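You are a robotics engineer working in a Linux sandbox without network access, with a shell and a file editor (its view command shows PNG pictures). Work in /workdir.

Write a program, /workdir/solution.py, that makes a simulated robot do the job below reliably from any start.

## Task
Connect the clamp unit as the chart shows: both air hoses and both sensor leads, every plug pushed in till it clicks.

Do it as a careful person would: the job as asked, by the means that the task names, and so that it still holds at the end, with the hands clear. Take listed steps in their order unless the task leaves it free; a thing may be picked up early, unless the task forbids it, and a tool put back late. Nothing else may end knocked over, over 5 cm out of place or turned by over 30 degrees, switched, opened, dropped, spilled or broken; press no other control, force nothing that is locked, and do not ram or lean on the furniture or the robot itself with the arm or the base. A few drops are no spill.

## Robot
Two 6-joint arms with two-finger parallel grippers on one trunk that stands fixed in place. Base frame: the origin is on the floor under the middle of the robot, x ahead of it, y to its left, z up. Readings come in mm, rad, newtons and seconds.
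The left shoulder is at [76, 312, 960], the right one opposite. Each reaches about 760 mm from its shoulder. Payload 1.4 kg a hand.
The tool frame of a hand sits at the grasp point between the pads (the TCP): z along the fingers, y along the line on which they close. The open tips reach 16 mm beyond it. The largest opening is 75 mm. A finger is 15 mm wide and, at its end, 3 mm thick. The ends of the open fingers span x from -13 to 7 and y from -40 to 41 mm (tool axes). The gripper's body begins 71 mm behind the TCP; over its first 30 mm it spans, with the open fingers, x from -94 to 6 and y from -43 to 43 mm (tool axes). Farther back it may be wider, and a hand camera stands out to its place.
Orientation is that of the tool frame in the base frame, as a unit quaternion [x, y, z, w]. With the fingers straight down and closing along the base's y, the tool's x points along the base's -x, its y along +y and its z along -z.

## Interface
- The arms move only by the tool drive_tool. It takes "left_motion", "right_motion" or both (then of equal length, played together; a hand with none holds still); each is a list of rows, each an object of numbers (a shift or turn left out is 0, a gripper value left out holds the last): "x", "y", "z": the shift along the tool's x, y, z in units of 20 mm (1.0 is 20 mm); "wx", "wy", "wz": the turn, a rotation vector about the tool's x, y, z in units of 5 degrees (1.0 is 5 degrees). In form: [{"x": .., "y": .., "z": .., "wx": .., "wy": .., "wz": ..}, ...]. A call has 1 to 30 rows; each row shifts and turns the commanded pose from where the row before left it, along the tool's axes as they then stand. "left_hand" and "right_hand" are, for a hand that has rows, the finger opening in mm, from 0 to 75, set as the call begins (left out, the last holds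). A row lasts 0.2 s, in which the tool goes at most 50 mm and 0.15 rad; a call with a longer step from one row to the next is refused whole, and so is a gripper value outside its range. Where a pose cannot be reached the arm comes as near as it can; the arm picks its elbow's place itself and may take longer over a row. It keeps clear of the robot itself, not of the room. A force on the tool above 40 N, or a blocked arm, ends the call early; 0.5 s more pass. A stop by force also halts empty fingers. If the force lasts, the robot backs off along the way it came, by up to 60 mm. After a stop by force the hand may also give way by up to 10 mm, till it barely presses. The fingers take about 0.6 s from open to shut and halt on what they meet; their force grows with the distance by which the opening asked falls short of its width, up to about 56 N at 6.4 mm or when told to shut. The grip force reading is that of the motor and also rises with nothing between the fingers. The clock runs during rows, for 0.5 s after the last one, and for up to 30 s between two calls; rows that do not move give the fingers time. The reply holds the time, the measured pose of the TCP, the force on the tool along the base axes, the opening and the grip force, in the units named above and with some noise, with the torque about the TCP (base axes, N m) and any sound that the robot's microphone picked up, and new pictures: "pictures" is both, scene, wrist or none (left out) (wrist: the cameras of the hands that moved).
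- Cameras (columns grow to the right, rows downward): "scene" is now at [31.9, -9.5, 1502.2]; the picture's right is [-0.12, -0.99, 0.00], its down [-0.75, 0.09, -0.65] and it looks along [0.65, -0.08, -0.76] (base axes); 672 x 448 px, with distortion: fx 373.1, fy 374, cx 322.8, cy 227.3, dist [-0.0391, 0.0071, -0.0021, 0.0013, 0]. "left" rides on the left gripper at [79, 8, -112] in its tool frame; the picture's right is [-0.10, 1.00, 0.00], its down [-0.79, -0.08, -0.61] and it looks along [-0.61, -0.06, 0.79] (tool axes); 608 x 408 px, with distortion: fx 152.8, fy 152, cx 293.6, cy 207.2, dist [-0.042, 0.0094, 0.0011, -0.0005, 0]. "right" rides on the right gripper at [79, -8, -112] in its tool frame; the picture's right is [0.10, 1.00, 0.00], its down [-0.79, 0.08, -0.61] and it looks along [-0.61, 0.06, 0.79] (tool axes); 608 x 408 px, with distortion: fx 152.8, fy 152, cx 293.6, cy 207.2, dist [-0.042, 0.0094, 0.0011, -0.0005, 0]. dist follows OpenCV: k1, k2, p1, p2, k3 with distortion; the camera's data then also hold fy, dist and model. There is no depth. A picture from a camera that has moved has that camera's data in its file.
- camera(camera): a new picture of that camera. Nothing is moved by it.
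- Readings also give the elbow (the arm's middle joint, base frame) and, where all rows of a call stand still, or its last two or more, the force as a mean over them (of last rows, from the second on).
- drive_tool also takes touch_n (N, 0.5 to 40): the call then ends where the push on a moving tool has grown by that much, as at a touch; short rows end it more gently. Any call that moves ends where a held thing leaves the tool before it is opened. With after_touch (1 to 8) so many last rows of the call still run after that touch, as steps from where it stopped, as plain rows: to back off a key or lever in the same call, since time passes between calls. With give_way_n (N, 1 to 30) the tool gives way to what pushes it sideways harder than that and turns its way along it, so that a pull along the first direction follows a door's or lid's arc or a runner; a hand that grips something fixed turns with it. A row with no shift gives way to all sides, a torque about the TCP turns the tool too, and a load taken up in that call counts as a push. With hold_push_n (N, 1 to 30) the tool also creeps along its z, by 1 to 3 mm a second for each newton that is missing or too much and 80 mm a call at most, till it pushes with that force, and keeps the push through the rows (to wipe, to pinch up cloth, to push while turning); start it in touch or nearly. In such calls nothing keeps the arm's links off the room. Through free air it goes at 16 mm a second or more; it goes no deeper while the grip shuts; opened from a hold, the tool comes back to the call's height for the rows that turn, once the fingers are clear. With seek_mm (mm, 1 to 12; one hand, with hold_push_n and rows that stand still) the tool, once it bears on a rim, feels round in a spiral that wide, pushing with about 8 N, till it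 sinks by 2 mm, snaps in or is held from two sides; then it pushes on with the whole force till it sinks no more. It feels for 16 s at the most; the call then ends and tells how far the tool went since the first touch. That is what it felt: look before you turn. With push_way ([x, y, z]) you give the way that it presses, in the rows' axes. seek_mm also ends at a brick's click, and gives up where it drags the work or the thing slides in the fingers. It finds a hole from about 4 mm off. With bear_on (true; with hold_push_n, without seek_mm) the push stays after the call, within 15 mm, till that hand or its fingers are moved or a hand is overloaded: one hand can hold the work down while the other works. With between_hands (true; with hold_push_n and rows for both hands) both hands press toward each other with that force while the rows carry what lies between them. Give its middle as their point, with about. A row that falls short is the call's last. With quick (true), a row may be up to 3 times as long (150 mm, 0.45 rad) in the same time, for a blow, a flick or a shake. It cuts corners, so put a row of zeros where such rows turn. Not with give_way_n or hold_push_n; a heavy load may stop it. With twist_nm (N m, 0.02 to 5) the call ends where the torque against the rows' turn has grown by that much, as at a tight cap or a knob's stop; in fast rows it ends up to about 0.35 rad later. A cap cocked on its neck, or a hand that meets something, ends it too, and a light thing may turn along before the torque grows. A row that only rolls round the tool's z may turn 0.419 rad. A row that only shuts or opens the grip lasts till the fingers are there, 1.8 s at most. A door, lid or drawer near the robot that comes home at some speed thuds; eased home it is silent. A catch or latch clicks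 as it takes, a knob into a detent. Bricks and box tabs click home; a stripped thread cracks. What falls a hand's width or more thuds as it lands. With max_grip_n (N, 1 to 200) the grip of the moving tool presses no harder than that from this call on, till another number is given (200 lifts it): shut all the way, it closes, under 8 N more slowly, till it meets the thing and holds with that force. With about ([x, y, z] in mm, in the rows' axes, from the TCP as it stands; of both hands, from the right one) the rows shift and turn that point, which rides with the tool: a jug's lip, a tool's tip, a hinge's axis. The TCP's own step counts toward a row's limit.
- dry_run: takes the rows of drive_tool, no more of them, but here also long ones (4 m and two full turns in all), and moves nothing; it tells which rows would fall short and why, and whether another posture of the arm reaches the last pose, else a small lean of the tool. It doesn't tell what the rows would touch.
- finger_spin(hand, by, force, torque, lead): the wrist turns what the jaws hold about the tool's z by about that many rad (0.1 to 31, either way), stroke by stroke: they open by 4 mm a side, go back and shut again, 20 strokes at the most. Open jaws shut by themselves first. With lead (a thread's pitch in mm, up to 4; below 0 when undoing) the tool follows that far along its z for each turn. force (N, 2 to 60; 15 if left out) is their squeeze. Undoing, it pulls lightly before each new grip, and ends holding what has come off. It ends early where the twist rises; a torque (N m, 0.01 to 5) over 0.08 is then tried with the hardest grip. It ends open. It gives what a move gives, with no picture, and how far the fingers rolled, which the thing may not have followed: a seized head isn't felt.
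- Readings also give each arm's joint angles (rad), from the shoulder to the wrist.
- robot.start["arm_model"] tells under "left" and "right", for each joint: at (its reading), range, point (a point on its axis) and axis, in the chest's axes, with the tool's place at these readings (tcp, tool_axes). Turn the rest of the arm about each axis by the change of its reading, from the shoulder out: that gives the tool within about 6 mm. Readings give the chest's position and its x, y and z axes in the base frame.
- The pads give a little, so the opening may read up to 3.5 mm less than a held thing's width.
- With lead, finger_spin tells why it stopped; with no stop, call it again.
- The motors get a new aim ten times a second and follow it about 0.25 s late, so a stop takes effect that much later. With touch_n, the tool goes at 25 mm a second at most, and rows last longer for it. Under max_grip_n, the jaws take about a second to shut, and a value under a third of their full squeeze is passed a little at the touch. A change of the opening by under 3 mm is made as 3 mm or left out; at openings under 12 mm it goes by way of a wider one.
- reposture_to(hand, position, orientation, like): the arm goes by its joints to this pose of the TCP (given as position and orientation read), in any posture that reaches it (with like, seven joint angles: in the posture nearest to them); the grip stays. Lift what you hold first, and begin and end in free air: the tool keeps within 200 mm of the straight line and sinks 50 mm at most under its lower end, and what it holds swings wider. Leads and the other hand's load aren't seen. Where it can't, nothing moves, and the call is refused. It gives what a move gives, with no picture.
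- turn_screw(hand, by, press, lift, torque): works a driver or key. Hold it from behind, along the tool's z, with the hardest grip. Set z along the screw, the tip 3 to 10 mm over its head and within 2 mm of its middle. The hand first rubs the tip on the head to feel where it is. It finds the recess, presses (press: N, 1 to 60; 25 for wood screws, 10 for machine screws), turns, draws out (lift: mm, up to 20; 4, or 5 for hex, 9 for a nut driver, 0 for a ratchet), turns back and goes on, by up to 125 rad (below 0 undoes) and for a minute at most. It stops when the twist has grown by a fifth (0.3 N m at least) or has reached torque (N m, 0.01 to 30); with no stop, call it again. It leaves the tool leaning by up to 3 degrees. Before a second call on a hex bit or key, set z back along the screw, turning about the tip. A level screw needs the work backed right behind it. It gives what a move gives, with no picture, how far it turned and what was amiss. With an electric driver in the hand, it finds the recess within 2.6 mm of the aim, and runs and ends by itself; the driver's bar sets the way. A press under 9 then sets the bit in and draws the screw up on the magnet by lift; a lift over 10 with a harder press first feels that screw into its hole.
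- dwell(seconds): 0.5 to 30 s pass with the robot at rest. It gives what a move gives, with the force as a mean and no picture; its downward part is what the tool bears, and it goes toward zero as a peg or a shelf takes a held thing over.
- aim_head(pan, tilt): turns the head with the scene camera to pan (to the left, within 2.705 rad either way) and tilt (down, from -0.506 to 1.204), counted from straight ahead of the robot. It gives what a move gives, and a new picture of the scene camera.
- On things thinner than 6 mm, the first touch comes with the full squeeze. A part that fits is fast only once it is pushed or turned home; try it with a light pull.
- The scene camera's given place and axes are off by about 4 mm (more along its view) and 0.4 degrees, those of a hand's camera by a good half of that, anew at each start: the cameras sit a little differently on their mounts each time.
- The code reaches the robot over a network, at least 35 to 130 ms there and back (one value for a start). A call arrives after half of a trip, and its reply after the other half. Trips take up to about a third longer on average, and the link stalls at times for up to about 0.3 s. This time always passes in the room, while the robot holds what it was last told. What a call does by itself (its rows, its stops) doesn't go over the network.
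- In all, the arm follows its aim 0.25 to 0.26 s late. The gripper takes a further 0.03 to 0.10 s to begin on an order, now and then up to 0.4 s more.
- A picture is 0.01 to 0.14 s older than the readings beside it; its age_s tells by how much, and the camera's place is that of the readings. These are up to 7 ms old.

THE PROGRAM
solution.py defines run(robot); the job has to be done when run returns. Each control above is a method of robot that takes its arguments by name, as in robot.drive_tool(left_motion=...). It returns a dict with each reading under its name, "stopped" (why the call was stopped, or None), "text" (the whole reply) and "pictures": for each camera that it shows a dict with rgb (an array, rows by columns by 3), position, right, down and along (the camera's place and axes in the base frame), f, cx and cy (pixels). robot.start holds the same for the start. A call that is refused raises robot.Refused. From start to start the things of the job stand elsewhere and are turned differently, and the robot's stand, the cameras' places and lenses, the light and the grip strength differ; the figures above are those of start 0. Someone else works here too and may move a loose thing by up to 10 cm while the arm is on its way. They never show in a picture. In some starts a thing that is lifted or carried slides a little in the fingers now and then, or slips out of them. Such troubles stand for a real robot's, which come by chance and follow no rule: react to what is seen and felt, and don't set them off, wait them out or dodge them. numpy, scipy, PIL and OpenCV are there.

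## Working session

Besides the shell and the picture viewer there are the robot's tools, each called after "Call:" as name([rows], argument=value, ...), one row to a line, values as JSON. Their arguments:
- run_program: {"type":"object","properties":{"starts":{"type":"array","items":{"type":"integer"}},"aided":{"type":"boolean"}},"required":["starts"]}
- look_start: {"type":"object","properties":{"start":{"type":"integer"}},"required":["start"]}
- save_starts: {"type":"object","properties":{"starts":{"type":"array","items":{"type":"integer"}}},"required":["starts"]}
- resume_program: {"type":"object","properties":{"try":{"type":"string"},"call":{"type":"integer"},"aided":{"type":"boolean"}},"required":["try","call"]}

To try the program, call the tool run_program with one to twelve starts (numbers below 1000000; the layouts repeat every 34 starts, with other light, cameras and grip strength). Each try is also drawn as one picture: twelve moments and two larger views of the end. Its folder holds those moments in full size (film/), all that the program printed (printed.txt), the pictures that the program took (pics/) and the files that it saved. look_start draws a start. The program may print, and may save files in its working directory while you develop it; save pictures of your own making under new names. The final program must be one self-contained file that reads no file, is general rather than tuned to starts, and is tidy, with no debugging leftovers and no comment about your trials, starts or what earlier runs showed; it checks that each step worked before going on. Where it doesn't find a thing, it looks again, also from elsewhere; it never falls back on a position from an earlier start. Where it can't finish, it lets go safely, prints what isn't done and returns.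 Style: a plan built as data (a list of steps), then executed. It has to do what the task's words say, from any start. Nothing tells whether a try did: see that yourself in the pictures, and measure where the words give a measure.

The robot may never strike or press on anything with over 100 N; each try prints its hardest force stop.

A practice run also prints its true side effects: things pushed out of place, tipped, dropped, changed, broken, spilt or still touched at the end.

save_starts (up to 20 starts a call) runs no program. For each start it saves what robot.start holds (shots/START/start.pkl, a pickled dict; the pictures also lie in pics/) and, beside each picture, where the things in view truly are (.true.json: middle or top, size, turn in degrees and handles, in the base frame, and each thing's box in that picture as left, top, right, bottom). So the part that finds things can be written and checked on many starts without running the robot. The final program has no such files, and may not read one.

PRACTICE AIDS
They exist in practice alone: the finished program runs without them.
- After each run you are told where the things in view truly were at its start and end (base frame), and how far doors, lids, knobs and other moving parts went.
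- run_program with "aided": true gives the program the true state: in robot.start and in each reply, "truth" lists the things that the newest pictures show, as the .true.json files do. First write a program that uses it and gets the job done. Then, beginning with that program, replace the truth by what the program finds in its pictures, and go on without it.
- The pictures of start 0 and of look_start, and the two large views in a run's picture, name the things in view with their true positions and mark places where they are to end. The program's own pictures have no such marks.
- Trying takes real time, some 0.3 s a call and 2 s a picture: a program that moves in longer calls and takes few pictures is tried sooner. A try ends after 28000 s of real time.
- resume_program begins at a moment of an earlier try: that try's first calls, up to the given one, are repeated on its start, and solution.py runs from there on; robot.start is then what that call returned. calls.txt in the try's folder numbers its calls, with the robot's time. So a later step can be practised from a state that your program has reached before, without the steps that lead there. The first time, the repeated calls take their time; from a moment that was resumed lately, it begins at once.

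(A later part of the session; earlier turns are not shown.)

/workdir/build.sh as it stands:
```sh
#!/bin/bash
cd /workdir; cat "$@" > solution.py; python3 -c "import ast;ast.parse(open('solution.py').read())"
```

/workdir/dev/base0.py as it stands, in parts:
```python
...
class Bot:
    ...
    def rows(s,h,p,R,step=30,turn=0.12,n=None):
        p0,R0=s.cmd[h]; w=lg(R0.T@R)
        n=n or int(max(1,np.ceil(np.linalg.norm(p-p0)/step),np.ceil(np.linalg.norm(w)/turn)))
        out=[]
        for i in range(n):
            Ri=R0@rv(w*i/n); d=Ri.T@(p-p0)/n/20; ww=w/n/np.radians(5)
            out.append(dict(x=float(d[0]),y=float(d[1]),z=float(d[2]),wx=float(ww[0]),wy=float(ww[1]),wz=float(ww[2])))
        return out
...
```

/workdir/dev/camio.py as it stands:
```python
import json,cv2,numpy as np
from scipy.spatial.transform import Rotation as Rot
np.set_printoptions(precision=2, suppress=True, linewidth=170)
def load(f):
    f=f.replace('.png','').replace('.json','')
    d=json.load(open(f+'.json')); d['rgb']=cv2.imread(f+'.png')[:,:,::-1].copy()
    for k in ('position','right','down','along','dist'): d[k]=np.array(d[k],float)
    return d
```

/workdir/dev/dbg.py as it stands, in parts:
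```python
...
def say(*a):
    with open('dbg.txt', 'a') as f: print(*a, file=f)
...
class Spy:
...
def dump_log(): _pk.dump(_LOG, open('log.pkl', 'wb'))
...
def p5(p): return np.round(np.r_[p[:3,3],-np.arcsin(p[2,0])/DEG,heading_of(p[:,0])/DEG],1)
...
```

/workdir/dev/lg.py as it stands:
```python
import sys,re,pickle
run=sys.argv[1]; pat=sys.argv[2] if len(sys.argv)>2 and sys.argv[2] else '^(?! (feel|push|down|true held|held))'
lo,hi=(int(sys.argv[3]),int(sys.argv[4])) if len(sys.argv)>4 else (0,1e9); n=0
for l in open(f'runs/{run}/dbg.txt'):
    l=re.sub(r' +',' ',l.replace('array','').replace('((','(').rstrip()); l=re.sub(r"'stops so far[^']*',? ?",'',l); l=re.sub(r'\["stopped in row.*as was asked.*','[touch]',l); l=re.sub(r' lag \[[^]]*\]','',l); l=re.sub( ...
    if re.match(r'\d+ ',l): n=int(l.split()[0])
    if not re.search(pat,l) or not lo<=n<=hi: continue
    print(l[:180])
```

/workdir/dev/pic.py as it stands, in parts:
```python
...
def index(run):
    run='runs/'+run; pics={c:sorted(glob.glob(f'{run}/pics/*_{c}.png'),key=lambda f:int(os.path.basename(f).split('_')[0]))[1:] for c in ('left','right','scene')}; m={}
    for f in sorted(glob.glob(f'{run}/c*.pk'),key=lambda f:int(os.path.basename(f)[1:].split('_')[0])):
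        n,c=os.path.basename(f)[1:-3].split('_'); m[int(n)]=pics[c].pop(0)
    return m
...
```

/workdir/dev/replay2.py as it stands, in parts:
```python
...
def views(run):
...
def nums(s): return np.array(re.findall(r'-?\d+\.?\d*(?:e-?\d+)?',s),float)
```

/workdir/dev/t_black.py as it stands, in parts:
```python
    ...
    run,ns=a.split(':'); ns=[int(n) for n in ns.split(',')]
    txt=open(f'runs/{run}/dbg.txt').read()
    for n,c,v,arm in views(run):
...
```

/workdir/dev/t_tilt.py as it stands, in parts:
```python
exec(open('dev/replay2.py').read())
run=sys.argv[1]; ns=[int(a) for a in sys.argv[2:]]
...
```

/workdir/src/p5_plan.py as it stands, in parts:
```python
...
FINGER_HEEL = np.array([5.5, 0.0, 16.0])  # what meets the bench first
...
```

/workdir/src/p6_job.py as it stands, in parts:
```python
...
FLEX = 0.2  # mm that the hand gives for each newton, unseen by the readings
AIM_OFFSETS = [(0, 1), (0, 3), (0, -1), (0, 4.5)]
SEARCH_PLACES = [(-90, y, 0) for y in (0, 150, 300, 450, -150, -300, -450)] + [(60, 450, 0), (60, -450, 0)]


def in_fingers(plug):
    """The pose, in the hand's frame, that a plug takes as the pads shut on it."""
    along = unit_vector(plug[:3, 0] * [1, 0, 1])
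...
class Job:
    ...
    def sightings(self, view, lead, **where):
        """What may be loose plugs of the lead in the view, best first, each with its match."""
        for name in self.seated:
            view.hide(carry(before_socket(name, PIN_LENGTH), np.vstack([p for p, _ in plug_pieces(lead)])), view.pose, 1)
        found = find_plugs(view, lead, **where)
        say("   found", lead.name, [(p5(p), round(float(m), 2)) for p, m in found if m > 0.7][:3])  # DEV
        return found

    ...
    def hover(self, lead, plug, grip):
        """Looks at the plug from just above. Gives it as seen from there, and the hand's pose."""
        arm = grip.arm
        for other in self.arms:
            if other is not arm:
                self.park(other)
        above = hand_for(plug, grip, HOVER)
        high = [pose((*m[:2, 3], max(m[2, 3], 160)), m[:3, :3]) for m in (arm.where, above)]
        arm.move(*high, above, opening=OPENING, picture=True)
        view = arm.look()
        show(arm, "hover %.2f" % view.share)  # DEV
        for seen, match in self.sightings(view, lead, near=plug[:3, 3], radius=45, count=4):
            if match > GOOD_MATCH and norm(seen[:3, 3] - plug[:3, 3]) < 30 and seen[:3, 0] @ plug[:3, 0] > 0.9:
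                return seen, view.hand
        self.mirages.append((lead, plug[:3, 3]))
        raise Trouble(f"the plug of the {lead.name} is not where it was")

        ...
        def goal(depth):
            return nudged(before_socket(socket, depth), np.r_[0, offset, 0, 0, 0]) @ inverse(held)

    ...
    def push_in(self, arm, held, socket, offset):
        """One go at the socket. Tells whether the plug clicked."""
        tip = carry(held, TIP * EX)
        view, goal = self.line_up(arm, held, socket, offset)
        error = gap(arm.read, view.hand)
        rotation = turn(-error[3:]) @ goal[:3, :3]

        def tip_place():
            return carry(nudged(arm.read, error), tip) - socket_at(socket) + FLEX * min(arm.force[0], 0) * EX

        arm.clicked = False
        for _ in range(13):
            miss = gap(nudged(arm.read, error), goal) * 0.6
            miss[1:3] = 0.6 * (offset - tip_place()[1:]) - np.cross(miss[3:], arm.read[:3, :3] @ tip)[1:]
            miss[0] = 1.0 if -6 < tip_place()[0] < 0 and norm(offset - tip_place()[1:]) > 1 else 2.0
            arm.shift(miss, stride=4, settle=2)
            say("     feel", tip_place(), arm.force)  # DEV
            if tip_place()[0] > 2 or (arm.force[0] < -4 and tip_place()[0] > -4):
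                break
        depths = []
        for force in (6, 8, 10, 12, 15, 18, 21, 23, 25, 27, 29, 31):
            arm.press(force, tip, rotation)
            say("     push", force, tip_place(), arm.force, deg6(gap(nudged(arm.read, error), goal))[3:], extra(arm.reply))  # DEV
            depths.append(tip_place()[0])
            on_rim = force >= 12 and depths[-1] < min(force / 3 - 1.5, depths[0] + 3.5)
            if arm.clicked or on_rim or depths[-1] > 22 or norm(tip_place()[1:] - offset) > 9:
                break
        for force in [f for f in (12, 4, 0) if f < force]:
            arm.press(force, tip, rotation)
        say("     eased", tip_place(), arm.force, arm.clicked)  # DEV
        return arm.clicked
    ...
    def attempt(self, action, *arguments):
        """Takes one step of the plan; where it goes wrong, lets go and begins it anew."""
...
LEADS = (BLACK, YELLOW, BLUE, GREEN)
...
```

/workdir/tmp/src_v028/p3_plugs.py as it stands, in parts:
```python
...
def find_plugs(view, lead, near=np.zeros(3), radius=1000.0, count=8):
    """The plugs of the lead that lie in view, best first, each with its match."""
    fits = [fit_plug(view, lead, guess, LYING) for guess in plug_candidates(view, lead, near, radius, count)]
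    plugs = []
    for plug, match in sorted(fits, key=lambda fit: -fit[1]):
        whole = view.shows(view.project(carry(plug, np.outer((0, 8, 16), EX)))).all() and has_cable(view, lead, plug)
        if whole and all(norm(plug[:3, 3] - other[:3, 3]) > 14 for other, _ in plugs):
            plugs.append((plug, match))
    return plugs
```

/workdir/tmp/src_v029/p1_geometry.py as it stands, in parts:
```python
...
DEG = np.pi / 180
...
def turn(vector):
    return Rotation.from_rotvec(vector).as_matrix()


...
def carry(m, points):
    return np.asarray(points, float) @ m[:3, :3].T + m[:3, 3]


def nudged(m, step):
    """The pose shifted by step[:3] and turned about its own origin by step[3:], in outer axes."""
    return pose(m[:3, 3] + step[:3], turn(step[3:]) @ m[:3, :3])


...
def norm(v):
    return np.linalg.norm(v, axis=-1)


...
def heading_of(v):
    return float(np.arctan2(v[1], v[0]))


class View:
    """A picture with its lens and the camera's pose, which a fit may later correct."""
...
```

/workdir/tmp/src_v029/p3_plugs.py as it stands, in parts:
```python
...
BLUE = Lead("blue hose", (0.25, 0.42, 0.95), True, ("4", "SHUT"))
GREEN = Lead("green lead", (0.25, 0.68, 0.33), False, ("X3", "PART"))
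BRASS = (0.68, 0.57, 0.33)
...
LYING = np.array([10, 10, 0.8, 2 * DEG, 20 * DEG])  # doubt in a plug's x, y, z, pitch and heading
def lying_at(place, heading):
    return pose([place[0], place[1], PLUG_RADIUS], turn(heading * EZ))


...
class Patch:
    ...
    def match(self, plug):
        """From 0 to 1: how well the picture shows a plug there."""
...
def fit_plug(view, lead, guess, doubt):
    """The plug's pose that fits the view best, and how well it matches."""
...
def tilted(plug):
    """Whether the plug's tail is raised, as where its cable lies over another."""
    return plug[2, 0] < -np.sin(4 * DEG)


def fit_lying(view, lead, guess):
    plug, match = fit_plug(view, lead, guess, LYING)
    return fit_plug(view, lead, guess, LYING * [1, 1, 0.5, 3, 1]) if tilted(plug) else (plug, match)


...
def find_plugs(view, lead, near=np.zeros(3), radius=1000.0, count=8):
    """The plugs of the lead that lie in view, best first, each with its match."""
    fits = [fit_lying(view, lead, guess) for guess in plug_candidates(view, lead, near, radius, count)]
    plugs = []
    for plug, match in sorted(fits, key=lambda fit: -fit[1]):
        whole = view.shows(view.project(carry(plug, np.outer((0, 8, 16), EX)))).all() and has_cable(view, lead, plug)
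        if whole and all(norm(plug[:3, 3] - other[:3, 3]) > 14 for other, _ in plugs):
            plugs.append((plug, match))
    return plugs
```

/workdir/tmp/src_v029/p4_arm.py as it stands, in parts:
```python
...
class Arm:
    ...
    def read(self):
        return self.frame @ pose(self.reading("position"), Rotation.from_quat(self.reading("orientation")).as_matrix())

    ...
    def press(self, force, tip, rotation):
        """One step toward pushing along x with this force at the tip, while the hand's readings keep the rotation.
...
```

View /workdir/tmp/a.png

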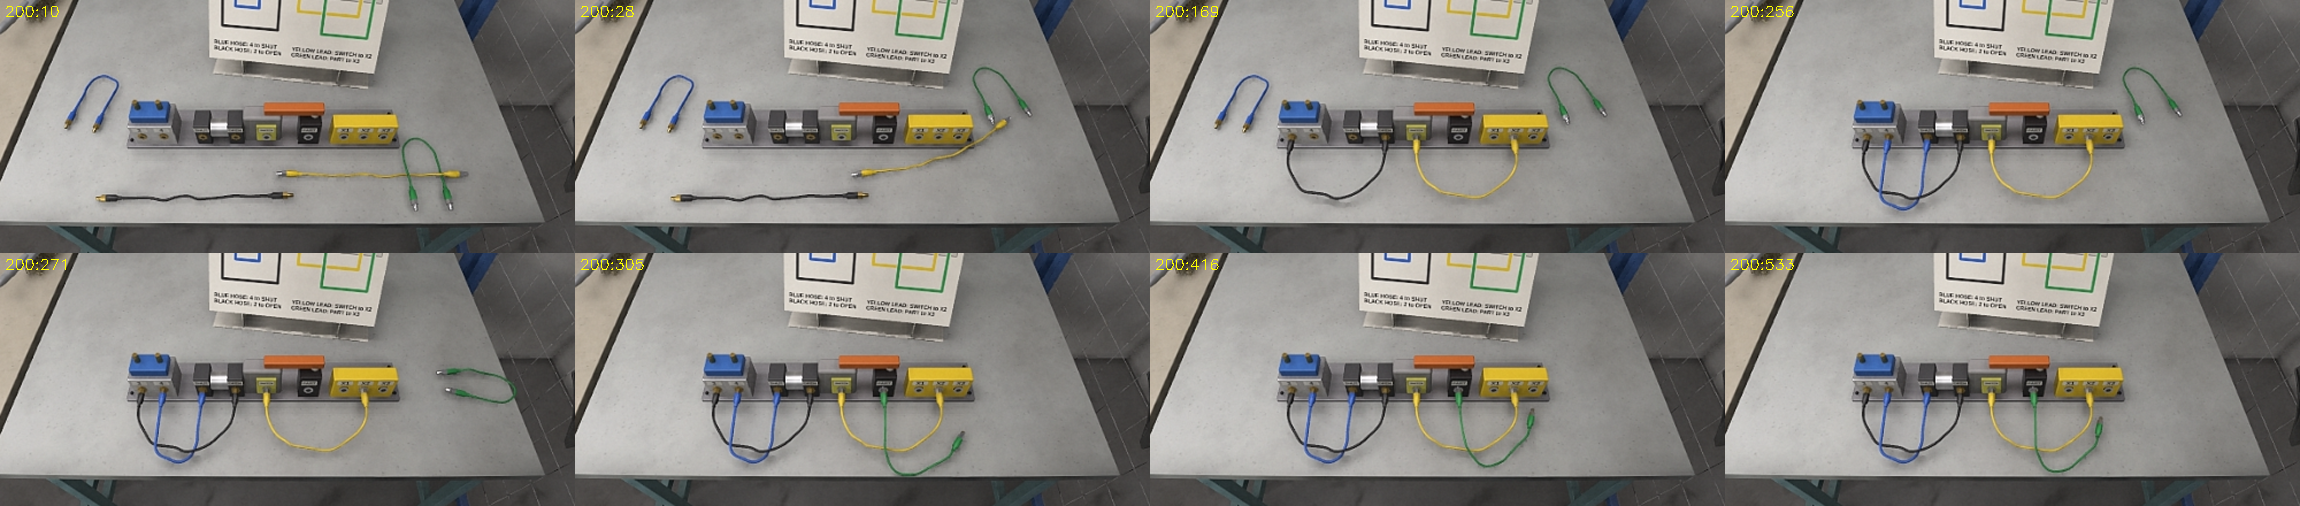

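```bash
cd /workdir; python3 dev/lg.py 030_start200 'push|feel' 315 316 | cut -c1-90;  python3 dev/lg.py 030_start200 'plan|TROUBLE|truth|true held|eased|found' 416 1300 | cut -c1-100 | awk '/true held/{if($0==p)next;p=$0} /eased/{printf "%s ",$2;next} /found/{if(!h)next;h=0} /plan/{h=1} {print}' | sed 's/green lead//; s/, (\[-20.*//' | head -70
```

```text
 feel [-8.78 0.81 1.17] [-1.58 0.03 0.14]
 feel [-8.77 -0.71 0.07] [-0.47 0.5 0.31]
 feel [-7.41 -0.1 0.57] [-1.78 0.03 0.62]
 feel [-4.76 -0.19 1.33] [-1.7 0.55 0.22]
 feel [-2.6 -0.19 1.22] [-2. 0.39 0.19]
 feel [0.7 0.12 1.22] [-1.48 -0.05 -0.16]
 feel [2.89 0.16 1.52] [-1.65 0.17 0.1]
 push 6 [4.38 0.12 2.61] [-4.11 -0.17 -1.28] [-0.4 0.2 -0.]
 push 8 [4.68 1.19 3.1] [-6.31 -0.74 -1.72] [-0.1 0.4 -0.2]
 push 10 [6.38 0.61 3.2] [-6.28 -0.26 -3.69] [-0.1 0.4 0.1]
 push 12 [7.55 -0.62 3.52] [-8.86 -0.15 -1.33] [0. 0.3 0.1]
 push 15 [10.18 -1.37 3.16] [-13.12 0.65 -0.26] [-0. 0.8 0.3]
 push 18 [9.21 -1.5 2.99] [-18.14 0.33 4.49] [-0.2 0.4 0.4]
 push 21 [9.33 -1.18 3.11] [-19.84 -0.34 4.77] [0. 0.2 0.2]
 push 23 [9.27 -1.37 2.83] [-19.56 0.1 9.04] [-0.1 0. 0.1]
 push 25 [10.14 -1.11 3.42] [-22.92 -0.7 6.3] [-0. 0.3 -0.2]
 push 27 [9.43 -1.29 3.02] [-28.98 -1.24 12.95] [0.2 0.3 -0.1]
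 push 29 [9.18 -2.06 3.22] [-30.24 0.63 14.1] [0.2 0.3 0.]
 push 31 [9.83 -1.96 3.37] [-29.12 0.58 11.07] [0.2 -0.2 0.]
 true held [-14. 6. 1.] 88.0 85
[14.63  true held [-14. 7. 1.] 88.0 85
[13.09  true held [-14. 6. 1.] 88.0 84
[14.73  true held [-14. 7. 1.] 87.0 83
[9.29 TROUBLE 531 the plug did not click into socket X3
 truth [([-76., -246., 9.]), 68.0, 81)
plan  X3 right F [-73.8 -252.7 7.2 0. -17.3] 42.0 27.0 [8.44]
 found  [([-70.9, -249.9, 7.5, 1.4, -24.9]), 0.96)]
TROUBLE 547 the fingers did not get round the plug
 truth [([-76., -246., 9.]), 68.0, 81)
plan  X3 right F [-73.5 -252.7 7.2 0. -18.2] 28.0 0.0 [9.]
 found  [([-72.3, -251.4, 7.5, 0.8, -19.5]), 0.97)]
 true held [-9. 6. 2.] 88.0 82
TROUBLE 578 the right arm: stopped in row 5 (right hand): the arm was blocked; the commanded pose is
 truth [([-54., -265., 9.]), 66.0, 81)
plan  X3 right F [-52.5 -271.7 7.2 -0.1 -19.5] 42.0 27.0 [7.68]
 found  [([-51.4, -269.2, 8.1, 2.6, -27.1]), 0.96)]
 true held [-11. 7. 3.] 87.0 82
[11.83  true held [-11. 6. 3.] 87.0 81
[6.  true held [-12. 6. 2.] 87.0 82
[12.45  true held [-11. 6. 2.] 86.0 81
[7.25 TROUBLE 698 the plug did not click into socket X3
 truth [([-53., -256., 9.]), 72.0, 81)
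plan  X3 right F [-50.7 -263. 7.2 -0. -14.4] 42.0 18.0 [13.75]
 found  [([-48.6, -260.5, 7.7, 2., -19.3]), 0.96)]
 true held [-12. 6. 2.] 87.0 83
[11.21  true held [-11. 7. 1.] 86.0 82
[5.57  true held [-12. 7. 1.] 87.0 83
[12.08  true held [-11. 6. 2.] 87.0 82
[5.64 TROUBLE 804 the plug did not click into socket X3
 truth [([-65., -244., 9.]), 72.0, 82)
plan  X3 right F [-62.8 -251. 7.2 -0.1 -13.8] 35.0 0.0 [9.88]
 found  [([-60.9, -249.9, 7.6, 1.4, -15.7]), 0.96)]
TROUBLE 823 the fingers did not get round the plug
 truth [([-65., -244., 9.]), 72.0, 82)
plan  X3 right F [-62.9 -251. 7.2 -0.1 -14.] 28.0 9.0 [10.5]
 found  [([-62.1, -249.3, 7.6, 0.8, -16.9]), 0.96)]
TROUBLE 831 something keeps the fingers off the bench
 truth [([-65., -244., 9.]), 72.0, 82)
plan  X3 right F [-62.8 -251. 7.2 -0.1 -13.8] 35.0 0.0 [12.28]
 found  [([-61.1, -249.8, 7.4, 1.1, -15.4]), 0.96)]
 true held [-3. 7. -5.] 87.0 82
[-2.18 [-2.23  true held [-4. 7. -5.] 87.0 82
[-1.78  true held [-3. 7. -6.] 87.0 82
[-2.09 TROUBLE 938 the plug did not click into socket X3
 truth [([-87., -233., 9.]), 71.0, 82)
plan  X3 right F [-84.2 -239.8 7.2 -0. -14.8] 42.0 0.0 [4.62]
 found  [([-81.5, -238.9, 7.3, 1.4, -16.]), 0.96)]
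 true held [-10. 7. 1.] 87.0 82
[10.3  true held [-11. 7. 2.] 87.0 82
[10.65  true held [-10. 7. 2.] 87.0 81
[5.91  true held [-10. 6. 2.] 86.0 81
[10.34 TROUBLE 1050 the plug did not click into socket X3
 truth [([-130., -213., 8.]), 66.0, 85)
plan  X3 right F [-127.2 -218.6 7.2 -0.1 -22.] 28.0 0.0 [0.]
 found  [([-126.1, -218.1, 7.4, 0.3, -21.7]), 0.97)]
 true held [-7. 6. 1.] 88.0 86
TROUBLE 1080 the right arm: stopped in row 3 (right hand): the arm was blocked; the commanded pose i
 truth [([-54., -265., 9.]), 67.0, 81)
plan  X3 right F [-52. -271.6 7.2 -0.1 -18.6] 42.0 27.0 [7.55]
 found  [([-49.7, -268.8, 7.7, 1.8, -25.9]), 0.96)]
 true held [-13. 6. 2.] 87.0 81
[11.7  true held [-13. 6. 2.] 86.0 81
[11.15  true held [-13. 7. 2.] 87.0 81
[13.93  true held [-13. 7. 2.] 86.0 80
[9.25 TROUBLE 1203 the plug did not click into socket X3
 truth [([-72., -245., 9.]), 68.0, 82)
plan  X3 right F [-69.3 -251.7 7.2 -0.1 -17.1] 28.0 0.0 [11.4]
 found  [([-67.6, -250.7, 7.3, 0.7, -18.7]), 0.97)]
 true held [-8. 7. 1.] 86.0 81
```

```bash
cd /workdir; ls dev; grep -l "resume\|def run" dev/*.py; cat mk.sh
```

```text
ba0.py
base0.py
camio.py
cols.py
dbg.py
finger.py
finger2.py
gp.py
heads.py
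held2.py
held3.py
held4.py
held5.py
ins.py
ins2.py
ins3.py
kin.py
layouts.py
learn.py
lg.py
pic.py
plot_lay.py
refine.py
replay.py
replay2.py
sheet.py
side.py
stiff.py
t_between.py
t_black.py
t_foot.py
t_free.py
t_hand.py
t_head.py
t_heads.py
t_ov.py
t_plan.py
t_plans.py
t_press.py
t_reach.py
t_route.py
t_seat.py
t_second.py
t_tilt.py
t_track.py
t_ulay.py
trk0.py
x1.py
x2.py
x3.py
x4.py
x5.py
x6.py
x_uncross.py
zoom.py
dev/x1.py
dev/x2.py
dev/x3.py
dev/x4.py
dev/x5.py
dev/x6.py
#!/bin/bash
cd /workdir; ./build.sh src/p[1-6]*.py dev/dbg.py "$@"
```

```bash
cd /workdir; export OMP_NUM_THREADS=1 OPENBLAS_NUM_THREADS=1; cat > dev/cache_takes.py <<'E'
exec(open('dev/replay2.py').read())
os.makedirs('tmp/takes',exist_ok=True)
for run in sys.argv[1:]:
    takes=[];cur=None;n=0
    for l in open(f'runs/{run}/dbg.txt'):
        s=l.strip()
        if re.match(r'\d+ ',s): n=int(s.split()[0])
        if s.startswith('truth'): truth=nums(s); truth=truth[:len(truth)//5*5].reshape(-1,5)
        elif s.startswith('plan'):
            cur=None
            if 'uncross' not in s and ' None ' not in s:
                A=nums(s[s.index('['):]); cur=dict(run=run,c=s.split()[1],p=A[:5],lean=A[5],skew=A[6],t=truth[np.argmin(norm(truth[:,:2]-A[:2]))])
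        elif not cur: continue
        elif ' hover ' in s: cur['nh']=n
        elif ' touch ' in s: cur['nt']=n
        elif s.startswith('true held'): cur['held']=nums(s); takes.append(cur); cur=None
    want={t[k]:(t,k) for t in takes for k in ('nh','nt')}
    for n,c,v,a in views(run):
        if n in want and c!='scene':
            t,k=want[n]; t[k+'v']=dict(v.__dict__,rgb=v.rgb.astype(np.float16),stained={})
    pickle.dump(takes,open(f'tmp/takes/{run}.pkl','wb'))
E
(python3 dev/cache_takes.py 030_start200 029_start176 029_start188 029_start152 029_start184 030_start195 030_start196 030_start197 &
python3 dev/cache_takes.py 028_start181 026_start166 029_start189 029_start190 029_start191 030_start198 030_start199 030_start202 030_start203; wait) 2>&1 | tail; ls tmp/takes | wc -l
```

```text
17
```

```bash
cd /workdir; export OMP_NUM_THREADS=1 OPENBLAS_NUM_THREADS=1; cat > dev/t_pitch.py <<'E'
exec(open('dev/replay2.py').read())
def mk(d):
    v=View.__new__(View); v.__dict__=dict(d,rgb=d['rgb'].astype(np.float32),stained={}); return v
LEAD={l.name.split()[0]:l for l in LEADS}; rows=[]
for f in sorted(glob.glob('tmp/takes/*.pkl')):
    for t in pickle.load(open(f,'rb')):
        lead=LEAD[t['c']]; vh,vt=mk(t['nhv']),mk(t['ntv'])
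        g=lying_at(t['p'][:2],t['p'][4]*DEG)
        c=[p for p,m in find_plugs(vh,lead,near=g[:3,3],radius=45,count=4) if m>0.8 and norm(p[:3,3]-g[:3,3])<30 and p[:3,0]@g[:3,0]>0.9]
        if not c: continue
        h=c[0]; flat=lying_at(h[:2,3],heading_of(h[:3,0]))
        hw,mh=fit_plug(vh,lead,flat,LYING*[1,1,0.3,4,1])
        sunk=-carry(vt.hand,FINGER_HEEL)[2]; vt.pose=nudged(vt.pose,np.r_[0,0,sunk if sunk>-4.5 else 0,0,0,0])
        t0,m0=fit_plug(vt,lead,flat,LYING*[1,1,0.3,0.3,1]); t1,m1=fit_plug(vt,lead,flat,LYING*[1,1,0.3,4,1])
        rows.append((t['run'],t['c'],t['lean'],90-t['t'][4],90-t['held'][4],p5(h)[3],p5(hw)[3],p5(t1)[3],m0,m1,(t0[:3,3]-h[:3,3])@h[:3,0],(t1[:3,3]-hw[:3,3])@h[:3,0]))
pickle.dump(rows,open('tmp/pitch.pkl','wb'))
A=np.array([r[2:] for r in rows]); C=np.array([r[1] for r in rows])
for c in LEAD:
    a=A[(C==c)&(abs(A[:,1])<2)]
    print(c,len(a),*[f'{k} {np.percentile(a[:,i],[0,10,50,90,100]).round(1)}' for k,i in (('hov',3),('hovwide',4),('touch',5))])
for r in rows:
    if abs(r[3])>=2: print(r[0],r[1],np.round(r[2:],2))
E
python3 dev/t_pitch.py
```

```text
black 34 hov [-1.8 -1.3 -0.7 -0.3  0.3] hovwide [-3.7 -2.3 -1.4 -0.4  1.1] touch [-4.9 -4.7 -3.   0.6  2.1]
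yellow 34 hov [-1.6 -1.2 -0.2  0.1  0.2] hovwide [-9.6 -7.9 -6.1  0.4  1.3] touch [-1.2  0.   3.8  6.9  8. ]
blue 33 hov [-1.1 -0.5  0.7  1.4  2.2] hovwide [-2.2 -1.3  1.1  2.5  4.5] touch [ 0.   1.1  2.7  5.6 10.8]
green 32 hov [-1.6 -0.9 -0.   0.2  0.4] hovwide [-9.7 -5.9 -3.   1.8  2.5] touch [0.6 2.6 4.6 7.  8.5]
026_start166 green [28.    4.    4.    0.1   1.4   1.7   0.94  0.94  0.15 -3.43]
028_start181 blue [28.   15.    7.   15.6  16.2  22.9   0.19  0.6   8.3  -5.72]
028_start181 blue [28.   16.    8.   18.1  18.5  23.4   0.11  0.65  8.09 -5.07]
028_start181 blue [28.   16.    8.   17.5  17.9  22.8   0.11  0.62  8.22 -5.09]
028_start181 blue [28.   17.    9.   18.7  19.2  23.9   0.11  0.66  8.01 -5.09]
028_start181 blue [28.   15.    8.   16.   16.5  22.2   0.12  0.59  8.11 -4.6 ]
028_start181 blue [28.   15.    8.   16.9  17.5  22.6   0.12  0.62  7.98 -5.18]
028_start181 blue [28.   16.    9.   17.5  18.1  22.2   0.11  0.57  8.53 -4.43]
028_start181 blue [28.   16.    8.   16.8  17.4  22.9   0.12  0.65  8.54 -4.63]
028_start181 blue [28.   15.    8.   15.6  16.9  22.5   0.14  0.59  7.27 -5.99]
028_start181 blue [28.   16.    7.   15.8  17.   21.8   0.12  0.58  8.07 -4.71]
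028_start181 blue [28.   15.    8.   15.8  16.7  21.9   0.15  0.6   7.9  -5.29]
030_start200 green [28.    6.    6.    0.8   5.3  -1.6   0.95  0.95  1.68  1.43]
030_start200 green [42.    8.    5.    1.7  10.2   1.3   0.91  0.89 10.43  5.18]
030_start200 green [28.    9.    8.    0.8   6.8  -0.1   0.94  0.94  2.01  0.53]
030_start200 green [42.    9.    8.    2.6  13.    6.    0.92  0.9   9.16  0.51]
030_start200 green [42.    9.    7.    2.   10.7   8.9   0.9   0.92  8.02  2.15]
030_start200 green [35.    8.    8.    1.1   9.4  -0.4   0.94  0.93  2.54  2.67]
030_start200 green [42.    8.    8.    1.4   9.6  -2.1   0.92  0.91  0.98  5.4 ]
030_start200 green [28.    5.    4.    0.3   2.2   7.8   0.96  0.96  0.91 -3.24]
030_start200 green [42.    9.    9.    1.8  10.6   1.7   0.92  0.91  8.59  3.61]
030_start200 green [28.    8.    9.    0.7   7.9   0.5   0.94  0.95 -0.81 -1.45]
```

```bash
cd /workdir; export OMP_NUM_THREADS=1 OPENBLAS_NUM_THREADS=1; cp -r src tmp/src_v030; python3 - <<'E'
p='src/p3_plugs.py'; s=open(p).read()
s=s.replace('''    """Whether the plug's tail is raised, as where its cable lies over another."""
    return plug[2, 0] < -np.sin(4 * DEG)


def fit_lying(view, lead, guess):
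    plug, match = fit_plug(view, lead, guess, LYING)
    return fit_plug(view, lead, guess, LYING * [1, 1, 0.5, 5, 1]) if tilted(plug) else (plug, match)
'''.replace('0.5, 5,','0.5, 3,'),'''    """Whether the plug's tail is raised, as where its cable is twisted or lies over another."""
    return plug[2, 0] < -np.sin(4.8 * DEG)


def fit_tilt(view, lead, plug, match):
    """A sighting from close by, fitted anew if the plug turns out not to lie flat."""
    seen, better = fit_plug(view, lead, lying_at(plug[:2, 3], heading_of(plug[:3, 0])), LYING * [1, 1, 0.3, 4, 1])
    say("     tilt", p5(seen)[3], round(better, 2))  # DEV
    return (seen, better) if tilted(seen) else (plug, match)
''')
s=s.replace("fits = [fit_lying(view, lead, guess) for guess","fits = [fit_plug(view, lead, guess, LYING) for guess")
open(p,'w').write(s)
p='src/p6_job.py'; s=open(p).read()
s=s.replace('''        for seen, match in self.sightings(view, lead, near=plug[:3, 3], radius=45, count=4):
            if match''','''        for sighting in self.sightings(view, lead, near=plug[:3, 3], radius=45, count=4):
            seen, match = fit_tilt(view, lead, *sighting)
            if match''')
s=s.replace('''AIM_OFFSETS = [(0, 1), (0, 3), (0, -1), (0, 4.5)]
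''','''AIM_OFFSETS = [(0, 1), (0, 3), (0, -1), (0, 4.5)]
# The steps of a push: N, and degrees of pitch and yaw. A plug that does not click may be cocked, so it is rocked.
PUSHES = [(force, 0, 0) for force in (6, 8, 10, 12, 15, 18, 21, 23, 25)] + [
    (25, 5, 0), (25, 8, 0), (25, 3, 0), (25, -4, 0), (25, -5, 0), (25, 0, 5), (25, 0, 9), (25, 0, 0), (25, 0, -7),
    (25, 0, -9), (27, 0, 0), (30, 0, 0)]
''')
s=s.replace('''        for force in (6, 8, 10, 12, 15, 18, 21, 23, 25, 27, 29, 31):
            arm.press(force, tip, rotation)
''','''        for force, pitch, yaw in PUSHES:
            rotation = turn(np.array([0, -pitch, yaw]) * DEG) @ straight
            arm.press(force, tip, rotation)
''')
s=s.replace("        rotation = turn(-error[3:]) @ goal[:3, :3]\n","        straight = turn(-error[3:]) @ goal[:3, :3]\n")
open(p,'w').write(s)
E
grep -n "def fit_tilt" -A6 src/p3_plugs.py | head -3
cat > dev/x_res.py <<'E'

def resumed(robot, todo):
    spy = Spy(robot)
    model = robot.start.get('arm_model') or _pk.load(open('/workdir/shots/30/start.pkl', 'rb'))['arm_model']
    spy.start = dict(robot.drive_tool(left_motion=[{}] * 6, right_motion=[{}] * 6, left_hand=75, right_hand=75, pictures='wrist'), arm_model=model)
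    job = Job(spy)
    job.attempt(Job.find_unit); job.attempt(Job.learn_arms)
    job.seated = {name: lead for lead in LEADS for name in lead.sockets if name not in todo}
    for lead in LEADS: job.attempt(Job.connect, lead)
    job.attempt(Job.check_seats); dump_log(); print('seated', list(job.seated))
E
cat > dev/x_a.py <<'E'
ATTEMPTS = 1
def fit_tilt(view, lead, plug, match): return plug, match
def run(robot): resumed(robot, ['X3'])
E
./mk.sh dev/x_res.py dev/x_a.py; sed -n 303,307p runs/030_start200/calls.txt | cut -c1-100
```

```text
169:def fit_tilt(view, lead, plug, match):
170-    """A sighting from close by, fitted anew if the plug turns out not to lie flat."""
171-    seen, better = fit_plug(view, lead, lying_at(plug[:2, 3], heading_of(plug[:3, 0])), LYING * [1, 1, 0.3, 4, 1])
303 548.2 s drive_tool
304 551.2 s drive_tool
305 551.3 s camera
306 555.2 s drive_tool
307 557.2 s drive_tool
```

```bash
cd /workdir && cat mk.sh && wc -l src/*.py dev/x_*.py && cat dev/x_res.py dev/x_a.py
```

```text
#!/bin/bash
cd /workdir; ./build.sh src/p[1-6]*.py dev/dbg.py "$@"
  129 src/p1_geometry.py
  233 src/p2_unit.py
  227 src/p3_plugs.py
  290 src/p4_arm.py
  256 src/p5_plan.py
  405 src/p6_job.py
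    3 dev/x_a.py
   10 dev/x_res.py
    1 dev/x_uncross.py
 1554 total

def resumed(robot, todo):
    spy = Spy(robot)
    model = robot.start.get('arm_model') or _pk.load(open('/workdir/shots/30/start.pkl', 'rb'))['arm_model']
    spy.start = dict(robot.drive_tool(left_motion=[{}] * 6, right_motion=[{}] * 6, left_hand=75, right_hand=75, pictures='wrist'), arm_model=model)
    job = Job(spy)
    job.attempt(Job.find_unit); job.attempt(Job.learn_arms)
    job.seated = {name: lead for lead in LEADS for name in lead.sockets if name not in todo}
    for lead in LEADS: job.attempt(Job.connect, lead)
    job.attempt(Job.check_seats); dump_log(); print('seated', list(job.seated))
ATTEMPTS = 1
def fit_tilt(view, lead, plug, match): return plug, match
def run(robot): resumed(robot, ['X3'])
```

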